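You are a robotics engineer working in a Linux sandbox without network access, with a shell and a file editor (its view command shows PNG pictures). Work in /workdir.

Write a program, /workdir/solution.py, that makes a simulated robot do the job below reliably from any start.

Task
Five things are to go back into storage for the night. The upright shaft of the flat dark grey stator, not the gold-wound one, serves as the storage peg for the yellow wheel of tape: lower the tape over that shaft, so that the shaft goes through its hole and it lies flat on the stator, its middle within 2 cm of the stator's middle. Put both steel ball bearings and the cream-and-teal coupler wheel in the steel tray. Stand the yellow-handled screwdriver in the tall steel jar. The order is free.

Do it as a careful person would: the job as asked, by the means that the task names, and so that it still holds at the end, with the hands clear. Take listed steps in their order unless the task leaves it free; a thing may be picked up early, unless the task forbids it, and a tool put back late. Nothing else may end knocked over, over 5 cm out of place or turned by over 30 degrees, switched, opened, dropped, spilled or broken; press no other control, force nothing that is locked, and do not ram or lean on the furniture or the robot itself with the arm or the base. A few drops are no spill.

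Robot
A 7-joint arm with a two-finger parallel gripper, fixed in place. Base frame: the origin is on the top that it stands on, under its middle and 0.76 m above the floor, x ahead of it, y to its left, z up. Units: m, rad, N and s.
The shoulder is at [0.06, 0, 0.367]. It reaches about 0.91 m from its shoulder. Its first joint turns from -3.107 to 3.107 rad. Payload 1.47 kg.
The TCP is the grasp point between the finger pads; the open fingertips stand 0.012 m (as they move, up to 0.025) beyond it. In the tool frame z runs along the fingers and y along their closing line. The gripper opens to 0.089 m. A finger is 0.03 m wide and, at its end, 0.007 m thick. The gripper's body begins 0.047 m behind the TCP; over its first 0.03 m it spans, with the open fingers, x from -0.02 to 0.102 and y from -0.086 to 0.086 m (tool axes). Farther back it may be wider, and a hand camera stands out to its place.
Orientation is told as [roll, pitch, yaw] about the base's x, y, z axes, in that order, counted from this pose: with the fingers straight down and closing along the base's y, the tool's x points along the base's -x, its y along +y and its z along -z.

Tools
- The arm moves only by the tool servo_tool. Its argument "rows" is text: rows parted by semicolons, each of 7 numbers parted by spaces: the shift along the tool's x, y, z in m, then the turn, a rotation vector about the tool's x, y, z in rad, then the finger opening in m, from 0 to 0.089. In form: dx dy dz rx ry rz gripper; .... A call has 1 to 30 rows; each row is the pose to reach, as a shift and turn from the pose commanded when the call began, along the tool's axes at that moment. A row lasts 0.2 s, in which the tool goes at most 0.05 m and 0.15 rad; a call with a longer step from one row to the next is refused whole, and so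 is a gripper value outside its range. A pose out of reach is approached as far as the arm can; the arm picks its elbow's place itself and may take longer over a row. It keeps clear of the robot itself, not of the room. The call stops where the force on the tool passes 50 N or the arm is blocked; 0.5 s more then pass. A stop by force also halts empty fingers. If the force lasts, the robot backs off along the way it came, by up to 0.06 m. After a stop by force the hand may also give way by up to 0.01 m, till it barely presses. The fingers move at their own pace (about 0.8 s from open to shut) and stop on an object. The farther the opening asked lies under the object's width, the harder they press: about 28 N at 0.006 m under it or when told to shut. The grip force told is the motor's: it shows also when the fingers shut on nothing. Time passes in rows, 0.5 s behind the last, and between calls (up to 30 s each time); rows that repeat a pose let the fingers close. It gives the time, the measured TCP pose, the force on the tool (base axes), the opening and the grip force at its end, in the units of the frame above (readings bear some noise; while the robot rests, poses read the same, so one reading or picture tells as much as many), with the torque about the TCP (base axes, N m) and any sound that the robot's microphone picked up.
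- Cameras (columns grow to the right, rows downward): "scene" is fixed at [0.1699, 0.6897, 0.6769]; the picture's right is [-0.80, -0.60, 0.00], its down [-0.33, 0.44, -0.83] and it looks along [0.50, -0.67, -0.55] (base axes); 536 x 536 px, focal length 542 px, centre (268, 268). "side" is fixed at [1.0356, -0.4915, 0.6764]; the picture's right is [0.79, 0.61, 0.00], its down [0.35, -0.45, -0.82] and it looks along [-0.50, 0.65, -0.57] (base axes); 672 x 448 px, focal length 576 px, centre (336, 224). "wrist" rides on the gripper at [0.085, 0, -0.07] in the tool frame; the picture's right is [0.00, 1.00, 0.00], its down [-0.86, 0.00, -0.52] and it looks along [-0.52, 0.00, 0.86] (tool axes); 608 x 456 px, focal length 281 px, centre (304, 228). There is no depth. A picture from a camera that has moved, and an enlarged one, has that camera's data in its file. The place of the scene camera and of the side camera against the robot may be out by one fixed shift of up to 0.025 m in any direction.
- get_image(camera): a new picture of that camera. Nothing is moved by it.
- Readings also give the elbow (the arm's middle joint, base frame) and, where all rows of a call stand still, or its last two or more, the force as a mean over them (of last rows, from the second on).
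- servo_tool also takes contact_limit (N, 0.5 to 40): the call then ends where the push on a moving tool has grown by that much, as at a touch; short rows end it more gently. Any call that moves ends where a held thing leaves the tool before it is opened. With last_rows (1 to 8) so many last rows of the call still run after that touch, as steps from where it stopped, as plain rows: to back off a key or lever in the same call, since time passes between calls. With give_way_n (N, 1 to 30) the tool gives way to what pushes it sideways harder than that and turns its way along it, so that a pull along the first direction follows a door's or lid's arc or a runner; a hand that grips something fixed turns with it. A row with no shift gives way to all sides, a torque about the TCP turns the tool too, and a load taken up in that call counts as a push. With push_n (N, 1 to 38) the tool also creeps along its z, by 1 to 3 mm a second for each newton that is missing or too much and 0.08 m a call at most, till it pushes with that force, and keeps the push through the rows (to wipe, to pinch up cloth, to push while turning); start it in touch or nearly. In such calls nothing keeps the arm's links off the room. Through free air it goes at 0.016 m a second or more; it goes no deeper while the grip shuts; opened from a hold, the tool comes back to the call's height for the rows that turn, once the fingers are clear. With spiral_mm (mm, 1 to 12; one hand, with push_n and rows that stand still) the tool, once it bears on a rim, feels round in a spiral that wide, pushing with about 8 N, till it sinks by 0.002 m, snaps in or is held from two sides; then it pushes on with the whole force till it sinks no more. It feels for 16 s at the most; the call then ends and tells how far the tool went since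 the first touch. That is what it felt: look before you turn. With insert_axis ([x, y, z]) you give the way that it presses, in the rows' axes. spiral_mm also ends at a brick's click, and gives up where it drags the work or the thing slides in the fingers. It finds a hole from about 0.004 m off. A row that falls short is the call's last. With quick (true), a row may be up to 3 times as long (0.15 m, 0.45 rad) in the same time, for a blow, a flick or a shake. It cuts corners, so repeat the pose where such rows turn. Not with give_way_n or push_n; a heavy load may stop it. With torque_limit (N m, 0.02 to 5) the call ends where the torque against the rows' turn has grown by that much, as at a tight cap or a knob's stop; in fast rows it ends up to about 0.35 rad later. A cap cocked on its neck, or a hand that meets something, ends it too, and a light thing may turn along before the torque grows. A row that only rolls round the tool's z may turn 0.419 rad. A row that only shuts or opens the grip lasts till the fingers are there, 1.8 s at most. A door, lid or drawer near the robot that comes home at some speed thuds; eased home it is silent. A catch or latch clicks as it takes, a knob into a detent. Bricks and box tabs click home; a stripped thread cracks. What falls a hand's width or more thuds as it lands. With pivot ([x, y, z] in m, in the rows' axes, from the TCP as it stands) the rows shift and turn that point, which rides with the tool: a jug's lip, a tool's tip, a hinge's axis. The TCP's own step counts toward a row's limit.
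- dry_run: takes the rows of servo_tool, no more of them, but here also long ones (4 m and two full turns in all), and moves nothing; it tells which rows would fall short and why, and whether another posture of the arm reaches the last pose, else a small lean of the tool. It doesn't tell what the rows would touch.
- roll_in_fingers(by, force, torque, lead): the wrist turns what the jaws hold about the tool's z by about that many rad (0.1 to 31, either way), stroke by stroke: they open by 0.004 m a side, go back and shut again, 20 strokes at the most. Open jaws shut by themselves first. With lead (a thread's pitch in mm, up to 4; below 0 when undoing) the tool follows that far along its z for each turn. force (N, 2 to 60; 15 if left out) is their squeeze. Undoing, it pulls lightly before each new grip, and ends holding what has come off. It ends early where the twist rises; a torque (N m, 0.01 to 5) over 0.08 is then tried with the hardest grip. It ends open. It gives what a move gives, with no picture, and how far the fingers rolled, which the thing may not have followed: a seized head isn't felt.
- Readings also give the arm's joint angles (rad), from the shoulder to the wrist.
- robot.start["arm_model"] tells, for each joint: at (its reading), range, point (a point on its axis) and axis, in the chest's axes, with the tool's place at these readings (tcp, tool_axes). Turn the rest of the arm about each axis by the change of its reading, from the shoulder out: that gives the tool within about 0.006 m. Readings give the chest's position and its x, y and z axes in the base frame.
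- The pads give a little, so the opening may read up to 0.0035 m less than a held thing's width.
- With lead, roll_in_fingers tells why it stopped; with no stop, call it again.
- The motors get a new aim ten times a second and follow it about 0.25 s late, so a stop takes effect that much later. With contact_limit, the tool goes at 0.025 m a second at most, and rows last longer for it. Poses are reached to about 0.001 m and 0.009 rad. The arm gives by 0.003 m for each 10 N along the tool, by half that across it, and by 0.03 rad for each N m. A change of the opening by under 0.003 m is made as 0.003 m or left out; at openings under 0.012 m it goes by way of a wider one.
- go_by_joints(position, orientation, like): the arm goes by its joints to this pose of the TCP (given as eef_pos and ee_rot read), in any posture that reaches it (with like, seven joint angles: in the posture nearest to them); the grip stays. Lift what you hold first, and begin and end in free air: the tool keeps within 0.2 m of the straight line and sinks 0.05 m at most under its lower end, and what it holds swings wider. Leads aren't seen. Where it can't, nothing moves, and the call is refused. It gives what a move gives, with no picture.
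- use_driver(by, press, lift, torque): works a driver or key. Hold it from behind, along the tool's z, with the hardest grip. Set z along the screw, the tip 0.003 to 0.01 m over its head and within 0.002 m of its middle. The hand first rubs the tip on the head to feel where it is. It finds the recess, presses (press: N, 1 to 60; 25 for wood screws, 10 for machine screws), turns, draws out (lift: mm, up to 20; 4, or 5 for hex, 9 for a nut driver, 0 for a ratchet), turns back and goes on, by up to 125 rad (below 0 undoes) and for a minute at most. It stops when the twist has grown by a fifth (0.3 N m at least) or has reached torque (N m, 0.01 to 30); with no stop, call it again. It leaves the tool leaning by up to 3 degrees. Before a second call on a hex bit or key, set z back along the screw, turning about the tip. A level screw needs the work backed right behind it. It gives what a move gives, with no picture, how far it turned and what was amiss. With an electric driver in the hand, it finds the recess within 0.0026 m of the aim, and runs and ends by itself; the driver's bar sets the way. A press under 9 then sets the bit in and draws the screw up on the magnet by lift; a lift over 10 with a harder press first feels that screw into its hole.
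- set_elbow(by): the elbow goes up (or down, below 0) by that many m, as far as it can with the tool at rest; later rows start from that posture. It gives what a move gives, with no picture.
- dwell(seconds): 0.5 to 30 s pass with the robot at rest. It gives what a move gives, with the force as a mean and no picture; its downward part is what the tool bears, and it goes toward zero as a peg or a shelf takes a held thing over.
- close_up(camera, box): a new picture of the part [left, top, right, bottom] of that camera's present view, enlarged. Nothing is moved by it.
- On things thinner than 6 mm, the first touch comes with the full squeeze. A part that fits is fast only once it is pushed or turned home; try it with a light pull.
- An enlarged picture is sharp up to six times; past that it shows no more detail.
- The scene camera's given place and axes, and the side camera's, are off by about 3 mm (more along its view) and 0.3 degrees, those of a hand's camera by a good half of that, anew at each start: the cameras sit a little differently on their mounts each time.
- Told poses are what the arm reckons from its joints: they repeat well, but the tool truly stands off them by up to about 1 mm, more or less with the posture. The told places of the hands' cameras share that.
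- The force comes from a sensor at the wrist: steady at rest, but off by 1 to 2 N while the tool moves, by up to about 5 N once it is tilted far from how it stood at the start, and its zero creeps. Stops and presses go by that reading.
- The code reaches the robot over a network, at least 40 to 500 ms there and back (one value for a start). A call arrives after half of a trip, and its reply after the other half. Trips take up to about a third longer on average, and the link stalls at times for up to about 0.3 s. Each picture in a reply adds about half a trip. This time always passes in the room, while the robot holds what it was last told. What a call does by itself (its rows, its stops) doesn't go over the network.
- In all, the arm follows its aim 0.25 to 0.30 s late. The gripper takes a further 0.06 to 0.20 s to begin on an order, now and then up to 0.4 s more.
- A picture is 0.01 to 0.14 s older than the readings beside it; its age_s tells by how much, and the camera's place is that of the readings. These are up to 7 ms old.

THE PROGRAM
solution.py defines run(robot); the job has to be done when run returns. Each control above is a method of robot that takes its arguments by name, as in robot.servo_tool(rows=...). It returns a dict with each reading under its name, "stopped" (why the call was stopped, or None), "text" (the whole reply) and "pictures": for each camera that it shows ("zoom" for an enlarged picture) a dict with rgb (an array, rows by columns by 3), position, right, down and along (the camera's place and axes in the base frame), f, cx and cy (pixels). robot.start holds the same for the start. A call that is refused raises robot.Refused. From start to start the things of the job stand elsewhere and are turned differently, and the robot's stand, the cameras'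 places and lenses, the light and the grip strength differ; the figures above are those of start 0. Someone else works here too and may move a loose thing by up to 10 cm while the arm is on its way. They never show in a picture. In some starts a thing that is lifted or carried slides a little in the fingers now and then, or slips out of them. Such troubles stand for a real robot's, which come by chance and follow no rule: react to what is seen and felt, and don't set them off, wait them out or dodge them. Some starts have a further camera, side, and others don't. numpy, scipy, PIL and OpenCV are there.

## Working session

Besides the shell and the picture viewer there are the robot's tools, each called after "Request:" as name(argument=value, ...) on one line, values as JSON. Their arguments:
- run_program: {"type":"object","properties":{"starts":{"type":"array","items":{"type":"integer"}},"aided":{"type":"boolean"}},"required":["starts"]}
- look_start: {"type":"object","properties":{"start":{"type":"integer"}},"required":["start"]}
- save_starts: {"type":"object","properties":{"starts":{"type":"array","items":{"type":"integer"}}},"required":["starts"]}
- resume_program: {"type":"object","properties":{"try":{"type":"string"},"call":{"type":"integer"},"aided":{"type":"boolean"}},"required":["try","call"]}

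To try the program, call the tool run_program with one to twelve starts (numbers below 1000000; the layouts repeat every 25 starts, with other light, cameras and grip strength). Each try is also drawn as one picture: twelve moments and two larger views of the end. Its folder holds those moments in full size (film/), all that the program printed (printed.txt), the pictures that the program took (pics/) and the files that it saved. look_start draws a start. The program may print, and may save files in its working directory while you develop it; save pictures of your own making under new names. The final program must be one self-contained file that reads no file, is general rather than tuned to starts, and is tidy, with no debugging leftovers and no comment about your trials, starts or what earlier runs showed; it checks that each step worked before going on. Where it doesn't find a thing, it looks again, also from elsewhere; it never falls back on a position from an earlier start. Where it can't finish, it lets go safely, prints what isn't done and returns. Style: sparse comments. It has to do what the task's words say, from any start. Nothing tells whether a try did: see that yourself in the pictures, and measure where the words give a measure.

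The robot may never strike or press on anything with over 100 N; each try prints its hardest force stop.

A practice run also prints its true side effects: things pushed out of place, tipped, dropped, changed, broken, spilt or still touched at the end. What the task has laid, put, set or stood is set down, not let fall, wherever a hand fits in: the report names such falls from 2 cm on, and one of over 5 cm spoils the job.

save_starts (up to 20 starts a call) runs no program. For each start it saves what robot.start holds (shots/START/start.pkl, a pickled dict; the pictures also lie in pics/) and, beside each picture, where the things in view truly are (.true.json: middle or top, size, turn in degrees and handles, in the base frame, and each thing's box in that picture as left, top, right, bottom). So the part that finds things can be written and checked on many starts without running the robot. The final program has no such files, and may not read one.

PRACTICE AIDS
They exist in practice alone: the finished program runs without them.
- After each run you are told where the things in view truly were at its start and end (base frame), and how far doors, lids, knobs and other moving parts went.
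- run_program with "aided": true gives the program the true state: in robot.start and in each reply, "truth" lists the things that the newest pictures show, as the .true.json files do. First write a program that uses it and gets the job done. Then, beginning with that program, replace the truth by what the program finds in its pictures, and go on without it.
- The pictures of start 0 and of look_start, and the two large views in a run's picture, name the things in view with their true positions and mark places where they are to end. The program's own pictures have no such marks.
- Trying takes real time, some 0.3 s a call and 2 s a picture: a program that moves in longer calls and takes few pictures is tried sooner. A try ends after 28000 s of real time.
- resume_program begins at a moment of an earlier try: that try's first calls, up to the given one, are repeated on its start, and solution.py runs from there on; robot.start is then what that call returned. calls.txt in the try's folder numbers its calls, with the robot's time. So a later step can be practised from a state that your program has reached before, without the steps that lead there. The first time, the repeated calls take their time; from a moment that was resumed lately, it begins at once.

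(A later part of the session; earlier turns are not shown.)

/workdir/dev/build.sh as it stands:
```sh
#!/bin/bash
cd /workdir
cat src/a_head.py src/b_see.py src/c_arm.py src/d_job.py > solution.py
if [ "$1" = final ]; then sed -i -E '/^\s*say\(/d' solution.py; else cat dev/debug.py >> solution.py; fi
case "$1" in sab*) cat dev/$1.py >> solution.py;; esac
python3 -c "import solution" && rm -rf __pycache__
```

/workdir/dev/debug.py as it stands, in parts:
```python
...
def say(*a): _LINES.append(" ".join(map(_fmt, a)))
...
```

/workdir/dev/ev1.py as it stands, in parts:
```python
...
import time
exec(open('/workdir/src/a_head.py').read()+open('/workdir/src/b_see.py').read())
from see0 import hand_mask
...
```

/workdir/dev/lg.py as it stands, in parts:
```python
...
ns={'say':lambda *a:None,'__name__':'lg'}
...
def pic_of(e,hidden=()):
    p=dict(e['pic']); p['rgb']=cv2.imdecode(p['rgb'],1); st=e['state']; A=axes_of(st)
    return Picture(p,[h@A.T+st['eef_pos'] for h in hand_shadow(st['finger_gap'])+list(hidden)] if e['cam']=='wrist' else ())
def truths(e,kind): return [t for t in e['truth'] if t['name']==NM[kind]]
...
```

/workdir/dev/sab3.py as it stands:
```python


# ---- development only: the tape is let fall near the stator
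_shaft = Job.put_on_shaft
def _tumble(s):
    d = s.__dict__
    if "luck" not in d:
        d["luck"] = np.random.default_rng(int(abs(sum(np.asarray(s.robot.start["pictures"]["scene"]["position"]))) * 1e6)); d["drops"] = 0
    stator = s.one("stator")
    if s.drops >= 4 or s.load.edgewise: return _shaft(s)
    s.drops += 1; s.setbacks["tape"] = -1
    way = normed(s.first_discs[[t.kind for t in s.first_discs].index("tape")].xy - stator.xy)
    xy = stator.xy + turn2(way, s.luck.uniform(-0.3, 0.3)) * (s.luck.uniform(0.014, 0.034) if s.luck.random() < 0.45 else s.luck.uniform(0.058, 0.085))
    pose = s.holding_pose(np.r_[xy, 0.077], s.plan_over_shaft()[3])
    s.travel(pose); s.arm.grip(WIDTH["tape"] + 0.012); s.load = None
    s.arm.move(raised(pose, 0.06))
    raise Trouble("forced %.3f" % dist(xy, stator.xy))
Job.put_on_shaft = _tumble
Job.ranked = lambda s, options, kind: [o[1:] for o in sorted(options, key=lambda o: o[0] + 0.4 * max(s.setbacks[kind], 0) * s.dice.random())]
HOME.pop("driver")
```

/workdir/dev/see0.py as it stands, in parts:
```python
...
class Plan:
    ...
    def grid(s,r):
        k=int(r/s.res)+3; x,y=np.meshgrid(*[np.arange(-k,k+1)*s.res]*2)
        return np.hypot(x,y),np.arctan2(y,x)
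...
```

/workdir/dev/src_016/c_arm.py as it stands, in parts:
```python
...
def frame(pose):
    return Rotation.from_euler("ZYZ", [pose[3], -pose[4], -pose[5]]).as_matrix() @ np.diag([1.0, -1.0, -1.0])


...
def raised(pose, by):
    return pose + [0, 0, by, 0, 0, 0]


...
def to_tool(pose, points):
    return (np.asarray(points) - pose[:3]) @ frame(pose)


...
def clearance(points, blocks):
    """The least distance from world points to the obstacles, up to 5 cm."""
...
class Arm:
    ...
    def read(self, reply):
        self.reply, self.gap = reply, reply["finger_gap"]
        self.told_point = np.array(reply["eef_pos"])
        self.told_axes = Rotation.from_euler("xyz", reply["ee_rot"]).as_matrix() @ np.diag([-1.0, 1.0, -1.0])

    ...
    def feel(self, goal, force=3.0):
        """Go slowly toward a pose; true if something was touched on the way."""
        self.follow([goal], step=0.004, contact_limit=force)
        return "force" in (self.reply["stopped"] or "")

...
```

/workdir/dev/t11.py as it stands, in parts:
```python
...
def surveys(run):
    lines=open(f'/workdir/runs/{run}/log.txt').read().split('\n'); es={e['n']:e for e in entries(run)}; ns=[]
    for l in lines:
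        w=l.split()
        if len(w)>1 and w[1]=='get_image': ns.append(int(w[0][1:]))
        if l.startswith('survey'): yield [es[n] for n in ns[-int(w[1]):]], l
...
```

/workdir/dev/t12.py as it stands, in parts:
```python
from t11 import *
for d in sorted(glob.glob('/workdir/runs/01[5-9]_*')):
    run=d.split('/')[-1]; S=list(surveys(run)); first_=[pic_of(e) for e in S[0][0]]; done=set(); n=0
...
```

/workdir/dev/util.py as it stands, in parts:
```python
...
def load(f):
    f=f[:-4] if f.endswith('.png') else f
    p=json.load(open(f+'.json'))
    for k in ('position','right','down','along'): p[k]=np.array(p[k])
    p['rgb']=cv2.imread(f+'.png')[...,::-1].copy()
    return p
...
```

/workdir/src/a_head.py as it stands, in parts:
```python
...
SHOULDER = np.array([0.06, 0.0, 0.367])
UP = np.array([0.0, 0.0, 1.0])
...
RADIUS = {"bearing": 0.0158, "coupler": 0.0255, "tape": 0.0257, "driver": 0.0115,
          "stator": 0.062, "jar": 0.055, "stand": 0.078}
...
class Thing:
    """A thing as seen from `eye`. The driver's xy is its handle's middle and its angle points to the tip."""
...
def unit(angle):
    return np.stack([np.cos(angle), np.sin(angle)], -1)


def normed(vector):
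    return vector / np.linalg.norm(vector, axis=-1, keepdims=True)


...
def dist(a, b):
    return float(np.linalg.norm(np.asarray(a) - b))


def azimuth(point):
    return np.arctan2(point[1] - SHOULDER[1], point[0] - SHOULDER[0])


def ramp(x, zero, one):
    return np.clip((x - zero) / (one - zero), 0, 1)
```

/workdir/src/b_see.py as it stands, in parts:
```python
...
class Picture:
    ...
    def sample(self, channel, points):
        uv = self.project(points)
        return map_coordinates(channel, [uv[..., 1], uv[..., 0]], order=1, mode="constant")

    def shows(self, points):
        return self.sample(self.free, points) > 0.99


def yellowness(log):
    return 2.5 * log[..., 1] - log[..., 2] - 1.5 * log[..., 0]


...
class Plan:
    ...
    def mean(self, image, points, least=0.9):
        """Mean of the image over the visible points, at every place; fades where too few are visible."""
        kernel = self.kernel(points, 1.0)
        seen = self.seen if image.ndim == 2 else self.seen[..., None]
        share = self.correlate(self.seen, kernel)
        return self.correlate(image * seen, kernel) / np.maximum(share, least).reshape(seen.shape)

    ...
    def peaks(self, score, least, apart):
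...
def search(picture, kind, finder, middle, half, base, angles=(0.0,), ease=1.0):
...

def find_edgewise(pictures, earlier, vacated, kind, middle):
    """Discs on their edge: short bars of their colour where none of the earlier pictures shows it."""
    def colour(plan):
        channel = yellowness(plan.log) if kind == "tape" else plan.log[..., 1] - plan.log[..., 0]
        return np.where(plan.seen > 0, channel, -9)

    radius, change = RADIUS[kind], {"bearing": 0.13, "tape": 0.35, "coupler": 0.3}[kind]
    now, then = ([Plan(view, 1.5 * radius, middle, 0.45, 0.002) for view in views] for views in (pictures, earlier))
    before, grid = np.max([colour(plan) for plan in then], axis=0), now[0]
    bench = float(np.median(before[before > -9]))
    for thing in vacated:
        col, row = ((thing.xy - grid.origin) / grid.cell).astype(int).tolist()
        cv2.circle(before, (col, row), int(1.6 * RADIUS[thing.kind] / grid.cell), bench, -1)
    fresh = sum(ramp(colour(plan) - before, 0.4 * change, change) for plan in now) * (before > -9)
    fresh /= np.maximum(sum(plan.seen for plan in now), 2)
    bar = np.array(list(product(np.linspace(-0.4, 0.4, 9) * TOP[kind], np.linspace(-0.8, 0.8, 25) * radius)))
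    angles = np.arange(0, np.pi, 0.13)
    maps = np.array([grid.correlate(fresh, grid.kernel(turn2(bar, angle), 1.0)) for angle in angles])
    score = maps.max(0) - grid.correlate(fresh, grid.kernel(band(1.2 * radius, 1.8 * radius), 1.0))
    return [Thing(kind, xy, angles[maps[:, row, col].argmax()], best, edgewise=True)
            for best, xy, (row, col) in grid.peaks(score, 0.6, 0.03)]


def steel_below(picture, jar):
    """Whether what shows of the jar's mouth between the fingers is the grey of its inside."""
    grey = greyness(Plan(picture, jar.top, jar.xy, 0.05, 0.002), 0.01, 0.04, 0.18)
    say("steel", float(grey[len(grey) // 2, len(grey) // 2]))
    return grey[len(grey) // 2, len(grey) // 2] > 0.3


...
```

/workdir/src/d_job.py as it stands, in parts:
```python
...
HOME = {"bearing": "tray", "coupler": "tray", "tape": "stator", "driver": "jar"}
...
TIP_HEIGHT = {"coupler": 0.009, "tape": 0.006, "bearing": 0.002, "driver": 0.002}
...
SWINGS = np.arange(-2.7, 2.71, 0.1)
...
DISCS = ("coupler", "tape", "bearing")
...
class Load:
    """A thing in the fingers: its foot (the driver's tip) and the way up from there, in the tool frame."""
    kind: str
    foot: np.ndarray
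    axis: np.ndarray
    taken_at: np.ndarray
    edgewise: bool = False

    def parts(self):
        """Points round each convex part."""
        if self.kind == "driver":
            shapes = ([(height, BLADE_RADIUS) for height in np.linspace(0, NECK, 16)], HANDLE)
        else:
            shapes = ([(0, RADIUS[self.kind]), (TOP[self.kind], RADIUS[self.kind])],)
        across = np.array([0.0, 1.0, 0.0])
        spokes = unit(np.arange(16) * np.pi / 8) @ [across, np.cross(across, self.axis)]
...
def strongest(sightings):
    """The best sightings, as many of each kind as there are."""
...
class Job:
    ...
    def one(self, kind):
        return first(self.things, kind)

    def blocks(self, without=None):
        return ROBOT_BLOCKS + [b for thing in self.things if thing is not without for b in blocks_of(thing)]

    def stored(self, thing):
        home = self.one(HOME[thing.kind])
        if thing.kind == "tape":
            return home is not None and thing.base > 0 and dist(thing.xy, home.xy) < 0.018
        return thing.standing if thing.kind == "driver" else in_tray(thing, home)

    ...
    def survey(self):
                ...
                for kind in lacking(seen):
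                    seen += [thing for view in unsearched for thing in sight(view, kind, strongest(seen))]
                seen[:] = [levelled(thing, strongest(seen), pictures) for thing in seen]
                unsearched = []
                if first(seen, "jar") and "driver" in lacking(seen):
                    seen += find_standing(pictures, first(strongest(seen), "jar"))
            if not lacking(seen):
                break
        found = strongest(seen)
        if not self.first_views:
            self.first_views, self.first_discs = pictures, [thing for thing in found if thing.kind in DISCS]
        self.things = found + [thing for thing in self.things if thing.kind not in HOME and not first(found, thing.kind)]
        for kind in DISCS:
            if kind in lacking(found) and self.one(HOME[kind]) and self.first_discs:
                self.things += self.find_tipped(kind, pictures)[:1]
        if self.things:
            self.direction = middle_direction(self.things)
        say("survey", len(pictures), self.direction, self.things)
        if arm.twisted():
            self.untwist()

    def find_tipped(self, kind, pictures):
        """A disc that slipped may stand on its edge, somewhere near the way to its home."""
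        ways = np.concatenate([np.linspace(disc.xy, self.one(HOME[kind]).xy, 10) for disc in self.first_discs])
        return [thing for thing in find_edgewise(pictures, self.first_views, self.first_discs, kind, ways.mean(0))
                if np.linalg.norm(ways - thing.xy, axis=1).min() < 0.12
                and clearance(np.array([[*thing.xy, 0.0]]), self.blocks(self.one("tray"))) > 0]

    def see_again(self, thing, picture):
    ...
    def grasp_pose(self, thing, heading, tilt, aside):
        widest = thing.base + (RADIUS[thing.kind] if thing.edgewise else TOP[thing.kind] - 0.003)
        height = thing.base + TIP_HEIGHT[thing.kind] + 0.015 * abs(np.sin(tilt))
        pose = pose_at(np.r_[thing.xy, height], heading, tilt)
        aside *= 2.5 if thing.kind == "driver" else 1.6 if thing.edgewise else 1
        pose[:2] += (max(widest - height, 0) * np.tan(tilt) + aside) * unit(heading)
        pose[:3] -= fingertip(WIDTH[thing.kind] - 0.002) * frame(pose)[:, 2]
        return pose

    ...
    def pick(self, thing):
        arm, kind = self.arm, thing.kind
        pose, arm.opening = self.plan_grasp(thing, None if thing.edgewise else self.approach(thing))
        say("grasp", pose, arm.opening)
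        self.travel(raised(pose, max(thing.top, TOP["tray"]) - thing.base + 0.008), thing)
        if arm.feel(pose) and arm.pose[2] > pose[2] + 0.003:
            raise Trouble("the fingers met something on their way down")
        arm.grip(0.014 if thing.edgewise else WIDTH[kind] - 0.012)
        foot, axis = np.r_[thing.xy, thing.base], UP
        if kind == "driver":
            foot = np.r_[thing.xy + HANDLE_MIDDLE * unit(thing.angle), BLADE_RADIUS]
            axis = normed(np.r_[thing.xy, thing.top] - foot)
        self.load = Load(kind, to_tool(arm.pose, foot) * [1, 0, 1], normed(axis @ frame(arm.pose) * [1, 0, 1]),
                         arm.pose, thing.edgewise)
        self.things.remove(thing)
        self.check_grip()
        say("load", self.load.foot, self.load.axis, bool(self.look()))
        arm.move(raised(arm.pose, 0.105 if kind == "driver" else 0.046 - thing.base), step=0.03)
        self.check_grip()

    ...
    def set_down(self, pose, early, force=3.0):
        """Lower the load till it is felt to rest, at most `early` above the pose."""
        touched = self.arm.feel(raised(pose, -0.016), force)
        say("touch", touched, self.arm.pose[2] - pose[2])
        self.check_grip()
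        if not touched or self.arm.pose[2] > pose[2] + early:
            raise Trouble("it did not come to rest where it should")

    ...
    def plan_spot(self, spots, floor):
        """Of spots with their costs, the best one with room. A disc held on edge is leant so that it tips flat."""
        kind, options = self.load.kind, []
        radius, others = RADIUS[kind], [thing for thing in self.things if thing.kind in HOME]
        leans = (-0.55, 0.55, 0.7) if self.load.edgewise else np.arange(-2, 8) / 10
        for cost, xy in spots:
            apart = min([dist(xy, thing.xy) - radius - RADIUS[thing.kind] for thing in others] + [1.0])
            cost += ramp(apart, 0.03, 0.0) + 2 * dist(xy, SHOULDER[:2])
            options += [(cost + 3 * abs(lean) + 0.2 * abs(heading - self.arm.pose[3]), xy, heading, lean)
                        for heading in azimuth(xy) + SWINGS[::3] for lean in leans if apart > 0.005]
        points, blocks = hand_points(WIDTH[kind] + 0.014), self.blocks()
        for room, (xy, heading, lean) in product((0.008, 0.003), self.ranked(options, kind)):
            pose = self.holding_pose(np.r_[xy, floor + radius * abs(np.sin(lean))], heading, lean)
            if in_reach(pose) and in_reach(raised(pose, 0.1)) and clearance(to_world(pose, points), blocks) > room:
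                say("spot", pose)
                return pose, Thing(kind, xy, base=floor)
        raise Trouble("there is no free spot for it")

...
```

View /workdir/v/a.png

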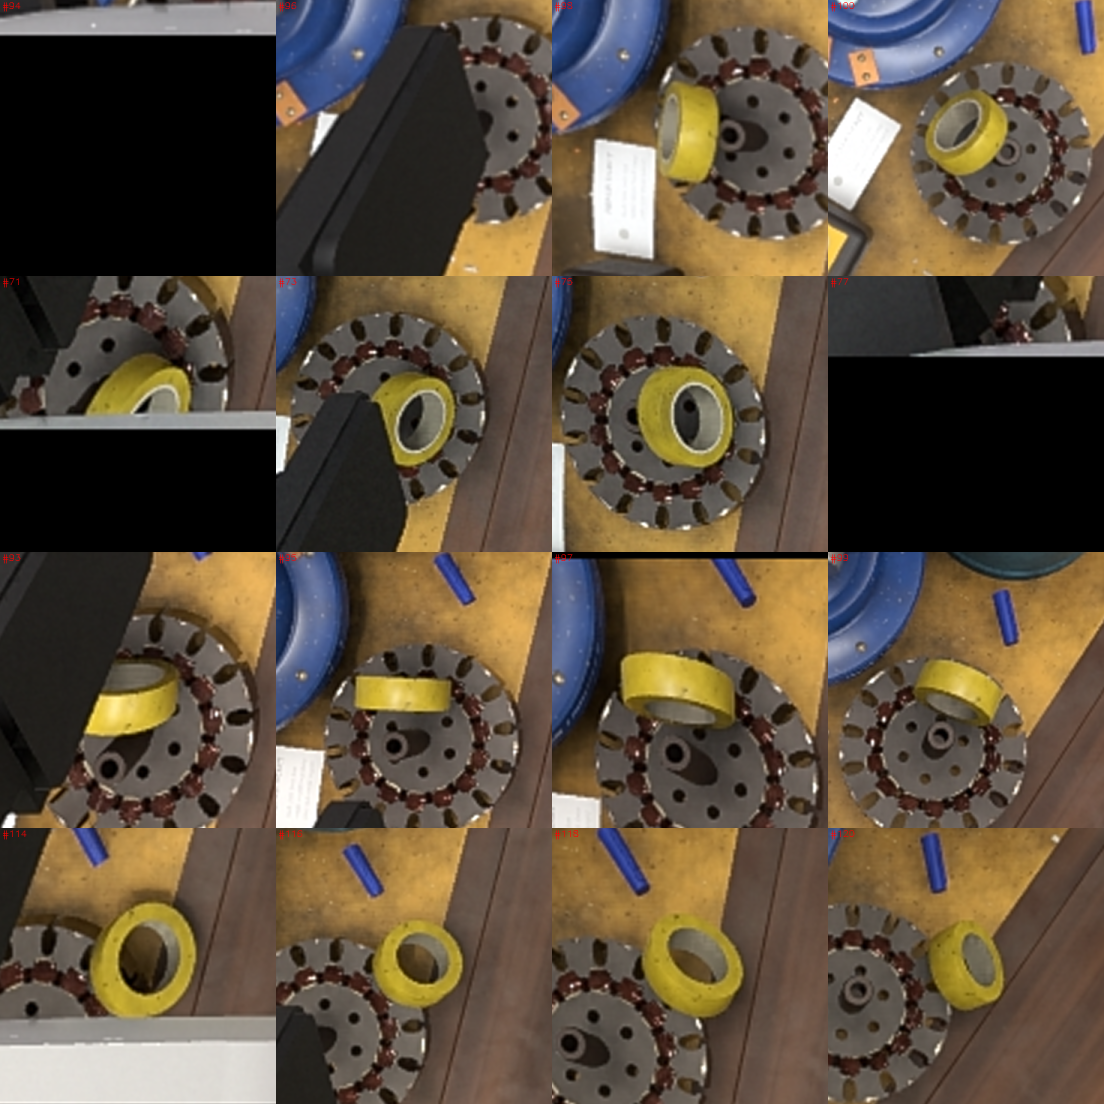

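```bash
cd /workdir/dev; cat > t13.py <<'EOF'
from t11 import *
import time
def fit_tape(pictures, guess):
    """A tape that does not lie flat: the place and slope at which its surface shows yellow in all the pictures."""
    spokes = np.c_[unit(np.arange(16) * np.pi / 8), np.zeros(16)]
    points = np.concatenate([0.025 * spokes + h * UP for h in (-0.007, 0.007)] + [0.0225 * spokes + h * UP for h in (-0.009, 0.009)])
    normals = np.concatenate([spokes, spokes, 0 * spokes - UP, 0 * spokes + UP])
    yellows = [cv2.GaussianBlur(ramp(yellowness(picture.log), LO, HI), (0, 0), 1.0) for picture in pictures]
    dice, best, spread = np.random.default_rng(0), np.array([[*guess.xy, 0.035, 0, 0]]), np.array([0.012, 0.012, 0.015, 0.9, 0.9])
    for _ in range(14):
        tries = np.r_[best, dice.normal(dice.choice(best, 500), spread)]
        turns = Rotation.from_rotvec(np.c_[tries[:, 3:], np.zeros(len(tries))]).as_matrix().transpose(0, 2, 1)
        skin, outward = points @ turns + tries[:, None, :3], normals @ turns
        facing = [(((picture.position - skin) * outward).sum(-1) > 0.05) * picture.shows(skin) for picture in pictures]
        yellow = sum((picture.sample(channel, skin) * mask).sum(1) for picture, channel, mask in zip(pictures, yellows, facing))
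        scores = yellow / np.maximum(np.sum(facing, axis=(0, 2)), 50)
        order = np.argsort(-scores)[:25]
        best, spread = tries[order], 0.78 * spread
    axis = turns[order[0], 2]
    return best[0, :3], axis * np.sign(axis[2]), scores[order[0]]
LO,HI=float(sys.argv[1]),float(sys.argv[2])
src=open('/workdir/src/b_see.py').read()
exec(src[src.index('def find_edgewise'):src.index('def steel_below')].replace('grid.peaks(score, 0.6','grid.peaks(score, 0.2'),ns); find_edgewise=ns['find_edgewise']
for d in sorted(glob.glob('/workdir/runs/01[5-9]_*')):
    run=d.split('/')[-1]; S=list(surveys(run)); first_=[pic_of(e) for e in S[0][0]]; done=set(); n=0
    vac=[Thing(k,np.array(t['centre'][:2])) for k in DISCS for e in S[0][0] for t in truths(e,k)]
    for es,l in S[1:]:
        T={k:{(tuple(t['centre']),t['yaw'],t.get('tilt')) for e in es for t in truths(e,k)} for k in DISCS+('driver',)}
        pos=[t for t in T['tape'] if 10<(t[2] or 0)<170]
        if len(es)<8 and not pos: continue
        key=tuple(sorted(tuple(np.round(t[0],2)) for t in pos))
        if key in done: continue
        done.add(key); P=[pic_of(e) for e in es]; dr=float(l.split()[2]); mid=SHOULDER[:2]+0.58*unit(dr)
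        f=find_edgewise(P,first_,vac,'tape',mid)
        print(run,es[0]['n'],len(es),pos[:1])
        for x in f[:3]:
            t0=time.time(); c,ax,s=fit_tape(P,x)
            near=min(T['tape'],key=lambda t:dist(c,np.array(t[0]))) if T['tape'] else ((9,9,9),0,0)
            print('    rough %s s%.2f a%d -> fit s%.2f err %s az %d tilt %d  (%.1fs)'%(x.xy.round(3),x.score,np.degrees(x.angle),s,((c-near[0])*1000).round(),np.degrees(np.arctan2(ax[1],ax[0])),np.degrees(np.arccos(ax[2])),time.time()-t0))
EOF
timeout 570 python3 t13.py 0.3 0.6
```

```text
015_start28 23 10 []
    rough [0.415 0.402] s0.42 a104 -> fit s0.26 err [-259.  198.   54.] az -160 tilt 80  (0.5s)
    rough [0.926 0.466] s0.40 a156 -> fit s0.00 err [310. 337.  63.] az 59 tilt 49  (0.5s)
    rough [0.619 0.238] s0.40 a81 -> fit s0.15 err [ 57. 126.  34.] az 115 tilt 74  (0.6s)
015_start31 89 10 []
    rough [ 0.624 -0.003] s0.90 a22 -> fit s0.54 err [  -5. -156.   14.] az -121 tilt 89  (0.6s)
    rough [0.425 0.39 ] s0.54 a104 -> fit s0.34 err [-201.  204.   49.] az -175 tilt 86  (0.6s)
    rough [0.975 0.457] s0.49 a156 -> fit s0.00 err [413. 286.  54.] az -2 tilt 54  (0.6s)
016_start46 72 8 []
    rough [0.602 0.265] s0.54 a126 -> fit s0.61 err [-0. -1.  2.] az -84 tilt 3  (0.5s)
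    rough [0.607 0.296] s0.49 a29 -> fit s0.61 err [ 0. -1.  2.] az -95 tilt 2  (0.5s)
    rough [0.519 0.399] s0.43 a104 -> fit s0.39 err [-111.   64.   10.] az 96 tilt 70  (0.5s)
017_start1 113 10 []
    rough [0.568 0.025] s0.93 a119 -> fit s0.66 err [ -89. -121.   13.] az -175 tilt 84  (0.6s)
    rough [0.992 0.262] s0.58 a7 -> fit s0.90 err [354. 123.  27.] az -3 tilt 57  (0.5s)
    rough [0.519 0.554] s0.46 a104 -> fit s0.63 err [-130.  415.   30.] az 121 tilt 63  (0.5s)
017_start16 115 10 []
    rough [0.578 0.031] s0.94 a148 -> fit s0.47 err [-166. -113.   13.] az -13 tilt 72  (0.6s)
    rough [0.628 0.487] s0.54 a81 -> fit s0.05 err [-91. 292. -84.] az -136 tilt 56  (0.6s)
    rough [0.925 0.466] s0.49 a163 -> fit s0.00 err [170. 368.  58.] az 6 tilt 63  (0.5s)
017_start16 211 12 [((0.582, 0.006, 0.025), 76.0, 90)]
    rough [0.582 0.005] s0.98 a171 -> fit s0.64 err [ 0. -3.  4.] az -13 tilt 87  (0.7s)
    rough [ 0.777 -0.012] s0.82 a0 -> fit s0.41 err [202. -16.  -2.] az -176 tilt 88  (0.7s)
    rough [0.925 0.466] s0.49 a163 -> fit s0.00 err [350. 487.  23.] az 24 tilt 50  (0.6s)
017_start2 127 10 []
    rough [ 0.695 -0.065] s0.92 a29 -> fit s0.61 err [ -33. -268.    4.] az -144 tilt 87  (0.6s)
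    rough [1.016 0.457] s0.43 a163 -> fit s0.00 err [345. 218.  38.] az -30 tilt 70  (0.5s)
    rough [1.075 0.258] s0.41 a7 -> fit s0.96 err [382.  78.  13.] az 14 tilt 46  (0.5s)
017_start2 189 12 [((0.723, -0.095, 0.025), 127.0, 90)]
    rough [ 0.719 -0.091] s0.92 a37 -> fit s0.73 err [-2. -3. -2.] az -143 tilt 87  (0.7s)
    rough [0.855 0.007] s0.91 a44 -> fit s0.47 err [123.  89.   1.] az -162 tilt 40  (0.7s)
    rough [1.077 0.258] s0.45 a7 -> fit s0.95 err [386. 375.  -3.] az 13 tilt 46  (0.6s)
017_start2 256 12 [((0.691, -0.01, 0.025), 88.0, 90)]
    rough [ 0.69  -0.008] s0.98 a178 -> fit s0.75 err [-1. -2. -4.] az 177 tilt 89  (0.7s)
    rough [0.854 0.007] s0.92 a44 -> fit s0.49 err [165.  11.  -9.] az 50 tilt 65  (0.7s)
    rough [1.017 0.457] s0.39 a163 -> fit s0.00 err [319. 477.  68.] az 73 tilt 45  (0.6s)
017_start3 133 10 []
    rough [0.643 0.11 ] s0.87 a111 -> fit s0.45 err [ 25. -39.  11.] az 109 tilt 67  (0.6s)
    rough [0.927 0.466] s0.41 a156 -> fit s0.00 err [303. 311.  26.] az 0 tilt 0  (0.5s)
    rough [0.62  0.238] s0.39 a96 -> fit s0.23 err [  9.  -5. -18.] az -125 tilt 3  (0.6s)
017_start3 197 12 [((0.636, 0.086, 0.027), -101.0, 58)]
    rough [0.727 0.009] s0.90 a74 -> fit s0.43 err [101. -78.   3.] az -124 tilt 68  (0.7s)
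    rough [0.634 0.077] s0.85 a81 -> fit s0.63 err [ 0.  1. -1.] az 91 tilt 55  (0.7s)
    rough [0.54  0.564] s0.48 a119 -> fit s0.89 err [-105.  454.   52.] az 107 tilt 53  (0.6s)
017_start8 128 10 []
    rough [ 0.428 -0.345] s0.87 a104 -> fit s0.65 err [-185.  -57.    3.] az 152 tilt 80  (0.6s)
    rough [ 0.881 -0.515] s0.48 a134 -> fit s0.87 err [ 295. -222.   20.] az -29 tilt 46  (0.5s)
    rough [ 0.58  -0.014] s0.45 a59 -> fit s0.39 err [-101.  286.   51.] az 155 tilt 78  (0.6s)
017_start8 191 12 [((0.551, -0.419, 0.025), 128.0, 90)]
    rough [ 0.549 -0.418] s0.97 a37 -> fit s0.58 err [-2. -1. -1.] az -139 tilt 86  (0.7s)
    rough [ 0.493 -0.509] s0.89 a22 -> fit s0.73 err [ -60. -104.  -10.] az -19 tilt 88  (0.7s)
    rough [ 0.583 -0.015] s0.57 a59 -> fit s0.34 err [-44. 413.  32.] az 154 tilt 78  (0.7s)
017_start8 284 12 [((0.428, -0.398, 0.025), -133.0, 90)]
    rough [ 0.429 -0.397] s0.98 a134 -> fit s0.61 err [-4.  3.  1.] az -37 tilt 68  (0.8s)
    rough [ 0.492 -0.509] s0.89 a22 -> fit s0.72 err [  61. -126.  -12.] az -19 tilt 86  (0.7s)
    rough [ 0.583 -0.015] s0.55 a59 -> fit s0.35 err [ 79. 392.  32.] az 155 tilt 78  (0.7s)
018_start12 113 10 []
    rough [ 0.305 -0.429] s0.86 a171 -> fit s0.59 err [ 38. -12.  15.] az 160 tilt 74  (0.6s)
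    rough [0.684 0.028] s0.63 a37 -> fit s0.95 err [436. 457.  36.] az 54 tilt 57  (0.5s)
    rough [ 0.801 -0.722] s0.47 a134 -> fit s0.60 err [ 580. -286.   19.] az -44 tilt 55  (0.5s)
018_start12 179 4 [((0.384, -0.386, 0.026), 174.0, 119)]
    rough [ 0.383 -0.397] s0.87 a67 -> fit s0.90 err [-0. -4. -3.] az 64 tilt 64  (0.3s)
    rough [ 0.455 -0.582] s0.56 a119 -> fit s0.48 err [  73. -218.  -28.] az -57 tilt 84  (0.3s)
    rough [ 0.512 -0.016] s0.44 a59 -> fit s0.42 err [ 41. 387. -22.] az 152 tilt 58  (0.3s)
018_start16 113 10 []
    rough [0.602 0.066] s0.92 a148 -> fit s0.51 err [-140.  -86.   33.] az 146 tilt 86  (0.6s)
    rough [0.872 0.591] s0.53 a67 -> fit s0.01 err [163. 472.  70.] az 26 tilt 44  (0.5s)
    rough [0.627 0.487] s0.50 a81 -> fit s0.00 err [-126.  318.   47.] az 125 tilt 70  (0.5s)
018_start16 163 10 [((0.606, 0.107, 0.025), 76.0, 90)]
    rough [0.606 0.104] s0.97 a163 -> fit s0.65 err [-0. -4.  5.] az -18 tilt 86  (0.7s)
    rough [ 0.779 -0.059] s0.70 a156 -> fit s0.39 err [ 170. -174.    3.] az -48 tilt 85  (0.6s)
    rough [0.869 0.59 ] s0.46 a81 -> fit s0.01 err [303. 524.  50.] az 74 tilt 45  (0.5s)
018_start16 210 10 [((0.594, -0.012, 0.026), 26.0, 121)]
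    rough [ 0.6   -0.012] s0.87 a7 -> fit s0.91 err [-1. -3.  2.] az 175 tilt 62  (0.6s)
    rough [ 0.779 -0.059] s0.70 a156 -> fit s0.38 err [182. -55.   5.] az -44 tilt 85  (0.6s)
    rough [0.925 0.466] s0.46 a163 -> fit s0.00 err [325. 485.  54.] az 23 tilt 57  (0.5s)
018_start16 332 10 [((0.593, -0.015, 0.026), 25.0, 123)]
    rough [ 0.601 -0.015] s0.86 a7 -> fit s0.92 err [-0. -3.  2.] az 174 tilt 62  (0.6s)
    rough [ 0.78  -0.059] s0.70 a148 -> fit s0.38 err [184. -51.   5.] az -46 tilt 86  (0.6s)
    rough [0.875 0.589] s0.47 a67 -> fit s0.01 err [269. 636.  51.] az 52 tilt 51  (0.5s)
018_start2 108 10 []
    rough [ 0.688 -0.04 ] s0.89 a22 -> fit s0.53 err [ -41. -253.   -3.] az 17 tilt 82  (0.6s)
    rough [1.016 0.458] s0.45 a163 -> fit s0.00 err [293. 323.  60.] az 74 tilt 41  (0.5s)
    rough [1.075 0.259] s0.41 a7 -> fit s0.96 err [383.  75.  12.] az 14 tilt 46  (0.5s)
018_start21 127 10 []
    rough [0.628 0.031] s0.84 a22 -> fit s0.70 err [ 16. -82.  -2.] az -127 tilt 86  (0.6s)
    rough [1.023 0.457] s0.39 a163 -> fit s0.03 err [470. 319.  45.] az 47 tilt 46  (0.5s)
    rough [0.698 0.279] s0.37 a134 -> fit s0.21 err [ 82. 149. -10.] az 106 tilt 65  (0.6s)
018_start21 189 12 [((0.681, 0.06, 0.025), -109.0, 90)]
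    rough [0.683 0.061] s0.98 a163 -> fit s0.80 err [ 3. -0. -3.] az 161 tilt 87  (0.7s)
    rough [ 0.831 -0.019] s0.91 a81 -> fit s0.77 err [162. -84. -17.] az -135 tilt 82  (0.7s)
    rough [0.431 0.382] s0.49 a96 -> fit s0.38 err [-200.  289.   13.] az 94 tilt 75  (0.7s)
018_start3 116 10 []
    rough [0.58 0.06] s0.87 a171 -> fit s0.42 err [ -39. -102.   13.] az 163 tilt 75  (0.6s)
    rough [0.926 0.466] s0.43 a156 -> fit s0.00 err [302. 311.  26.] az 0 tilt 0  (0.5s)
    rough [0.62  0.238] s0.40 a81 -> fit s0.23 err [ 2.  2. -3.] az -105 tilt 2  (0.6s)
018_start3 244 12 [((0.594, -0.033, 0.026), -90.0, 58)]
    rough [0.592 0.072] s0.88 a44 -> fit s0.45 err [-12. 103.  -2.] az 34 tilt 83  (0.7s)
    rough [ 0.603 -0.029] s0.85 a7 -> fit s0.67 err [ 0. -0.  0.] az 175 tilt 61  (0.7s)
    rough [0.538 0.561] s0.49 a119 -> fit s0.86 err [-63. 579.  47.] az 106 tilt 52  (0.7s)
018_start3 309 12 [((0.603, 0.167, 0.025), -114.0, 90)]
    rough [0.604 0.166] s0.95 a156 -> fit s0.52 err [ 6. -2. -1.] az 156 tilt 72  (0.7s)
    rough [0.592 0.073] s0.87 a44 -> fit s0.46 err [-17. -96.  24.] az -123 tilt 85  (0.7s)
    rough [0.538 0.561] s0.51 a119 -> fit s0.88 err [-70. 371.  60.] az 104 tilt 52  (0.6s)
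018_start5 130 10 []
    rough [0.569 0.021] s0.93 a171 -> fit s0.55 err [  53. -101.   14.] az -170 tilt 89  (0.6s)
    rough [0.712 0.301] s0.40 a104 -> fit s0.20 err [177. 183.  17.] az -15 tilt 88  (0.6s)
    rough [0.314 0.213] s0.32 a81 -> fit s0.06 err [-234.  133.   20.] az 179 tilt 63  (0.5s)
018_start5 192 12 [((0.594, 0.001, 0.026), -69.0, 57)]
    rough [0.788 0.015] s0.83 a7 -> fit s0.44 err [203.  15.  -9.] az -166 tilt 88  (0.7s)
    rough [0.604 0.003] s0.82 a7 -> fit s0.74 err [ 2. -0. -3.] az 177 tilt 55  (0.8s)
    rough [0.42  0.401] s0.53 a104 -> fit s0.31 err [-221.  353.   40.] az -175 tilt 77  (0.7s)
018_start5 264 12 [((0.592, 0.004, 0.025), -66.0, 52)]
    rough [0.789 0.015] s0.84 a7 -> fit s0.44 err [206.  13.  -5.] az -166 tilt 87  (0.7s)
    rough [0.603 0.006] s0.79 a0 -> fit s0.77 err [ 2.  0. -2.] az 178 tilt 50  (0.8s)
    rough [0.421 0.401] s0.53 a104 -> fit s0.30 err [-215.  346.    6.] az 97 tilt 80  (0.7s)
018_start5 325 12 [((0.47, -0.063, 0.025), -134.0, 90)]
    rough [ 0.475 -0.061] s0.94 a141 -> fit s0.61 err [  1.  -9. -13.] az 125 tilt 79  (0.7s)
    rough [0.791 0.014] s0.84 a7 -> fit s0.44 err [329.  78.  -6.] az -166 tilt 87  (0.7s)
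    rough [0.42  0.401] s0.51 a104 -> fit s0.31 err [-100.  419.   36.] az -174 tilt 78  (0.7s)
018_start5 392 12 [((0.686, 0.164, 0.025), -137.0, 90)]
    rough [0.685 0.162] s0.97 a134 -> fit s0.65 err [2. 1. 0.] az 133 tilt 88  (0.8s)
    rough [0.79  0.014] s0.84 a0 -> fit s0.43 err [ 114. -148.   -6.] az -168 tilt 89  (0.7s)
    rough [0.38  0.393] s0.42 a104 -> fit s0.36 err [-313.  190.   41.] az -177 tilt 76  (0.7s)
019_start0 114 10 [((0.6, 0.238, 0.024), 166.0, 138)]
    rough [0.59  0.242] s0.73 a148 -> fit s0.90 err [ 2. -0. -6.] az -39 tilt 44  (0.6s)
    rough [0.22  0.401] s0.44 a163 -> fit s0.01 err [-391.  193.  -17.] az -147 tilt 66  (0.5s)
    rough [0.346 0.374] s0.40 a104 -> fit s0.31 err [-182.  116.   34.] az -159 tilt 81  (0.5s)
019_start10 95 8 [((0.506, 0.263, 0.051), 11.0, 123)]
    rough [0.49  0.259] s0.58 a7 -> fit s0.91 err [ 0.  2. -1.] az -59 tilt 58  (0.5s)
    rough [0.421 0.404] s0.54 a104 -> fit s0.29 err [-138.   95.    3.] az -167 tilt 65  (0.4s)
    rough [0.524 0.266] s0.50 a171 -> fit s0.91 err [0. 2. 1.] az -60 tilt 58  (0.4s)
019_start13 124 3 [((0.67, 0.25, 0.021), -66.0, 150)]
    rough [0.657 0.248] s0.66 a171 -> fit s0.90 err [2. 0. 0.] az -35 tilt 28  (0.2s)
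    rough [ 0.882 -0.01 ] s0.35 a44 -> fit s0.20 err [ 210. -271.   -4.] az -89 tilt 58  (0.2s)
    rough [0.681 0.269] s0.34 a111 -> fit s0.90 err [ 2.  0. -0.] az -22 tilt 27  (0.2s)
019_start4 94 10 [((0.484, 0.312, 0.051), -40.0, 52)]
    rough [0.487 0.312] s0.79 a96 -> fit s0.76 err [ 3.  3. -0.] az 91 tilt 49  (0.6s)
    rough [0.422 0.404] s0.54 a104 -> fit s0.25 err [-117.   50.   -9.] az -175 tilt 70  (0.6s)
    rough [0.53  0.556] s0.51 a104 -> fit s0.92 err [ 49. 231.  29.] az 106 tilt 52  (0.5s)
019_start6 71 8 [((0.547, 0.259, 0.051), 6.0, 60)]
    rough [0.539 0.245] s0.46 a81 -> fit s0.87 err [-2.  1.  1.] az -83 tilt 58  (0.5s)
    rough [0.212 0.413] s0.44 a156 -> fit s0.22 err [-346.  230.   38.] az 45 tilt 74  (0.4s)
    rough [0.97  0.461] s0.43 a156 -> fit s0.01 err [463. 191.  29.] az -6 tilt 56  (0.4s)
019_start9 93 10 [((0.621, 0.29, 0.05), -80.0, 90)]
    rough [0.62  0.298] s0.79 a14 -> fit s0.66 err [-3.  5.  1.] az -170 tilt 89  (0.6s)
    rough [0.639 0.567] s0.46 a119 -> fit s0.89 err [-13. 261.  25.] az 66 tilt 58  (0.5s)
    rough [0.731 0.338] s0.40 a29 -> fit s0.08 err [130.  43. -39.] az 2 tilt 72  (0.5s)
```

```bash
cd /workdir; mkdir -p dev/src_019; cp src/* dev/src_019/; python3 - <<'EOF'
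import re
def sub(f, a, b):
    s=open(f).read(); assert s.count(a)==1, (f,a,s.count(a)); open(f,'w').write(s.replace(a,b))
B='src/b_see.py'; D='src/d_job.py'
sub(B,'for best, xy, (row, col) in grid.peaks(score, 0.6, 0.03)]\n','''for best, xy, (row, col) in grid.peaks(score, 0.35 if kind == "tape" else 0.6, 0.03)]


def fit_tape(pictures, guess):
    """The tape's pose at which most of its surface shows yellow. A flat guess stands unless that is clearly better."""
    spokes, flat = np.c_[unit(np.arange(16) * np.pi / 8), np.zeros(16)], np.tile(UP, (16, 1))
    skin = np.concatenate([radius * spokes + way * height * flat
                           for radius, height in ((0.025, 0.007), (0.0225, 0.009)) for way in (-1, 1)])
    normals = np.concatenate([spokes, spokes, -flat, flat])
    yellows = [cv2.GaussianBlur(ramp(yellowness(picture.log), 0.3, 0.6), (0, 0), 1.0) for picture in pictures]

    def axes(poses):
        return Rotation.from_rotvec(np.c_[poses[:, 3:], np.zeros(len(poses))]).inv().as_matrix()

    def cover(poses):
        points, outward = skin @ axes(poses) + poses[:, None, :3], normals @ axes(poses)
        shown = [(((view.position - points) * outward).sum(-1) > 0.05) & view.shows(points) for view in pictures]
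        yellow = [view.sample(channel, points) for view, channel in zip(pictures, yellows)]
        return np.multiply(yellow, shown).sum((0, 2)) / np.maximum(np.sum(shown, (0, 2)), 50)

    dice = np.random.default_rng(0)
    best = start = np.array([[*guess.xy, (guess.base + guess.top) / 2, 0, 0]])
    for spread in np.outer(0.78 ** np.arange(14), (0.012, 0.012, 0.018, 0.9, 0.9)):
        poses = np.r_[best, dice.normal(dice.choice(best, 500), spread)]
        best = poses[np.argsort(-cover(poses))[:25]]
    score, axis = cover(best)[0], axes(best)[0, 2]
    say("fit", guess, best[0], float(score), float(cover(start)[0]), axis)
    if not guess.edgewise and (abs(axis[2]) > 0.9 or score < cover(start)[0] + 0.25):
        return guess
    return Thing("tape", best[0, :2], np.arctan2(*axis[1::-1] * np.sign(axis[2])), score if abs(axis[2]) < 0.95 else 0.0,
                 max(best[0, 2] - RADIUS["tape"], 0.0), edgewise=True)
''')
sub(D,'''    taken_at: np.ndarray
    edgewise: bool = False
''','''    taken_at: np.ndarray
    leans: list
''')
sub(D,'return home is not None and thing.base > 0 and dist(thing.xy, home.xy) < 0.018','return home is not None and thing.base > 0 and not thing.edgewise and dist(thing.xy, home.xy) < 0.018')
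sub(D,'''        found = strongest(seen)
        if not self.first_views:
''','''        found = strongest(seen)
        if self.first_views:
            found = [fit_tape(pictures, thing) if thing.kind == "tape" else thing for thing in found]
        else:
''')
sub(D,'self.things += self.find_tipped(kind, pictures)[:1]','self.things += strongest(self.find_tipped(kind, pictures))[:1]')
sub(D,'''        return [thing for thing in find_edgewise(pictures, self.first_views, self.first_discs, kind, ways.mean(0))
                if np.linalg.norm(ways - thing.xy, axis=1).min() < 0.12
                and clearance(np.array([[*thing.xy, 0.0]]), self.blocks(self.one("tray"))) > 0]
''','''        blocks = self.blocks(self.one(HOME[kind]))
        found = [thing for thing in find_edgewise(pictures, self.first_views, self.first_discs, kind, ways.mean(0))
                 if np.linalg.norm(ways - thing.xy, axis=1).min() < 0.12
                 and clearance(np.array([[*thing.xy, 0.0]]), blocks) > 0]
        if kind == "tape":
            found = [fit_tape(pictures, thing) for thing in found[:4]]
        return [thing for thing in found if thing.score > 0.45]
''')
sub(D,'''        height = thing.base + TIP_HEIGHT[thing.kind] + 0.015 * abs(np.sin(tilt))
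''','''        height = thing.base + TIP_HEIGHT[thing.kind] + 0.015 * abs(np.sin(tilt))
        height += 0.008 * (thing.edgewise and thing.kind == "tape")
''')
sub(D,'''        self.load = Load(kind, to_tool(arm.pose, foot) * [1, 0, 1], normed(axis @ frame(arm.pose) * [1, 0, 1]),
                         arm.pose, thing.edgewise)
''','''        leans = np.arange(-2, 8) / 10
        if thing.edgewise:
            way = np.cos(pose[3] - thing.angle) if kind == "tape" else 0.0
            leans = [lean for lean in (-0.55, 0.55, 0.7) if lean * way >= 0]
        self.load = Load(kind, to_tool(arm.pose, foot) * [1, 0, 1], normed(axis @ frame(arm.pose) * [1, 0, 1]),
                         arm.pose, leans)
''')
sub(D,'''        leans = (-0.55, 0.55, 0.7) if self.load.edgewise else np.arange(-2, 8) / 10
''','')
sub(D,'for heading in azimuth(xy) + SWINGS[::3] for lean in leans if apart > 0.005]','for heading in azimuth(xy) + SWINGS[::3] for lean in self.load.leans if apart > 0.005]')
sub(D,'touched = self.arm.feel(raised(pose, -0.016), force)','touched = self.arm.feel(raised(pose, -0.024), force)')
sub('dev/sab3.py','s.load.edgewise','len(s.load.leans) < 5')
EOF
grep -n "edgewise" dev/sab*.py
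cd dev; cat > t14.py <<'EOF'
from t11 import *
import re
out=[]; ns['say']=lambda *a: out.append(a)
for d in sorted(glob.glob('/workdir/runs/'+sys.argv[1])):
    run=d.split('/')[-1]; done=set()
    for es,l in list(surveys(run))[1:]:
        m=re.search(r'tape\(([-\d.]+),([-\d.]+) a\S+ s\S+ b([\d.]+)\)',l); T=[t for e in es for t in truths(e,'tape')]
        if not m or not T: continue
        key=tuple(np.round(T[0]['centre'],2))
        if key in done: continue
        done.add(key); g=Thing('tape',np.array([float(m[1]),float(m[2])]),base=float(m[3]))
        r=fit_tape([pic_of(e) for e in es],g); a=out[-1]
        print(run,es[0]['n'],len(es),'true tilt',T[0].get('tilt'),'base',g.base,'fit %.2f start %.2f gain %.2f tilt %d'%(a[3],a[4],a[3]-a[4],np.degrees(np.arccos(abs(a[5][2])))),'EDGE'*r.edgewise)
EOF
(timeout 570 python3 t14.py '01[345]_*' > /tmp/a.txt &  timeout 570 python3 t14.py '01[6789]_*' > /tmp/b.txt; wait); cat /tmp/a.txt /tmp/b.txt | sort -k14 -n -r | head -24; cat /tmp/a.txt /tmp/b.txt | wc -l;  cat /tmp/a.txt /tmp/b.txt | sort -k16 -n -r | head -12
```

```text
dev/sab2.py:11:    if s.drops[kind] >= DROPS[kind] or s.load.edgewise: return plain(s)
018_start12 179 4 true tilt 119 base 0.0 fit 0.90 start 0.56 gain 0.34 tilt 64 EDGE
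019_start13 124 3 true tilt 150 base 0.0 fit 0.90 start 0.74 gain 0.16 tilt 30 
014_start18 78 5 true tilt 0 base 0.025 fit 0.46 start 0.32 gain 0.14 tilt 16 
016_start50 72 3 true tilt 0 base 0.025 fit 0.74 start 0.61 gain 0.13 tilt 12 
017_start1 240 10 true tilt 0 base 0.025 fit 0.58 start 0.47 gain 0.11 tilt 6 
016_start42 23 3 true tilt 0 base 0.0 fit 0.39 start 0.28 gain 0.11 tilt 22 
013_start16 76 5 true tilt 0 base 0.025 fit 0.48 start 0.37 gain 0.11 tilt 17 
019_start0 94 3 true tilt 180 base 0.0 fit 0.43 start 0.33 gain 0.10 tilt 9 
016_start41 90 5 true tilt 0 base 0.025 fit 0.54 start 0.44 gain 0.10 tilt 17 
015_start30 93 5 true tilt 0 base 0.025 fit 0.44 start 0.35 gain 0.10 tilt 17 
014_start20 23 3 true tilt 0 base 0.0 fit 0.25 start 0.15 gain 0.10 tilt 5 
018_start12 23 3 true tilt 0 base 0.0 fit 0.25 start 0.17 gain 0.09 tilt 74 
017_start16 23 3 true tilt 0 base 0.0 fit 0.62 start 0.53 gain 0.09 tilt 8 
017_start1 23 3 true tilt 0 base 0.0 fit 0.45 start 0.36 gain 0.09 tilt 0 
016_start44 92 5 true tilt 0 base 0.025 fit 0.42 start 0.33 gain 0.09 tilt 15 
015_start33 127 3 true tilt 0 base 0.025 fit 0.44 start 0.35 gain 0.09 tilt 16 
014_start24 72 5 true tilt 0 base 0.025 fit 0.53 start 0.44 gain 0.09 tilt 6 
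014_start20 78 3 true tilt 0 base 0.025 fit 0.44 start 0.35 gain 0.09 tilt 16 
019_start10 77 3 true tilt 180 base 0.0 fit 0.39 start 0.31 gain 0.08 tilt 11 
018_start2 23 3 true tilt 0 base 0.0 fit 0.53 start 0.45 gain 0.08 tilt 5 
018_start16 23 3 true tilt 0 base 0.0 fit 0.61 start 0.53 gain 0.08 tilt 12 
017_start2 23 3 true tilt 0 base 0.0 fit 0.52 start 0.44 gain 0.08 tilt 4 
016_start47 78 5 true tilt 0 base 0.025 fit 0.44 start 0.36 gain 0.08 tilt 18 
014_start22 78 3 true tilt 0 base 0.025 fit 0.45 start 0.37 gain 0.08 tilt 15 
107
018_start5 24 3 true tilt 0 base 0.0 fit 0.04 start 0.02 gain 0.01 tilt 82 
018_start12 23 3 true tilt 0 base 0.0 fit 0.25 start 0.17 gain 0.09 tilt 74 
018_start12 179 4 true tilt 119 base 0.0 fit 0.90 start 0.56 gain 0.34 tilt 64 EDGE
019_start13 124 3 true tilt 150 base 0.0 fit 0.90 start 0.74 gain 0.16 tilt 30 
013_start17 22 3 true tilt 0 base 0.0 fit 0.39 start 0.31 gain 0.08 tilt 24 
016_start42 23 3 true tilt 0 base 0.0 fit 0.39 start 0.28 gain 0.11 tilt 22 
016_start47 78 5 true tilt 0 base 0.025 fit 0.44 start 0.36 gain 0.08 tilt 18 
013_start17 110 5 true tilt 0 base 0.025 fit 0.40 start 0.34 gain 0.07 tilt 18 
016_start51 78 5 true tilt 0 base 0.025 fit 0.40 start 0.34 gain 0.06 tilt 17 
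016_start42 109 5 true tilt 0 base 0.025 fit 0.38 start 0.31 gain 0.07 tilt 17 
016_start41 90 5 true tilt 0 base 0.025 fit 0.54 start 0.44 gain 0.10 tilt 17 
015_start30 93 5 true tilt 0 base 0.025 fit 0.44 start 0.35 gain 0.10 tilt 17 
```

```bash
cd /workdir; sed -i 's/s.load.edgewise/len(s.load.leans) < 5/' dev/sab2.py; sed -i 's/score < cover(start)\[0\] + 0.25)/score < max(0.6, cover(start)[0] + 0.25))/' src/b_see.py; dev/build.sh sab3
```

```text
(no output)
```

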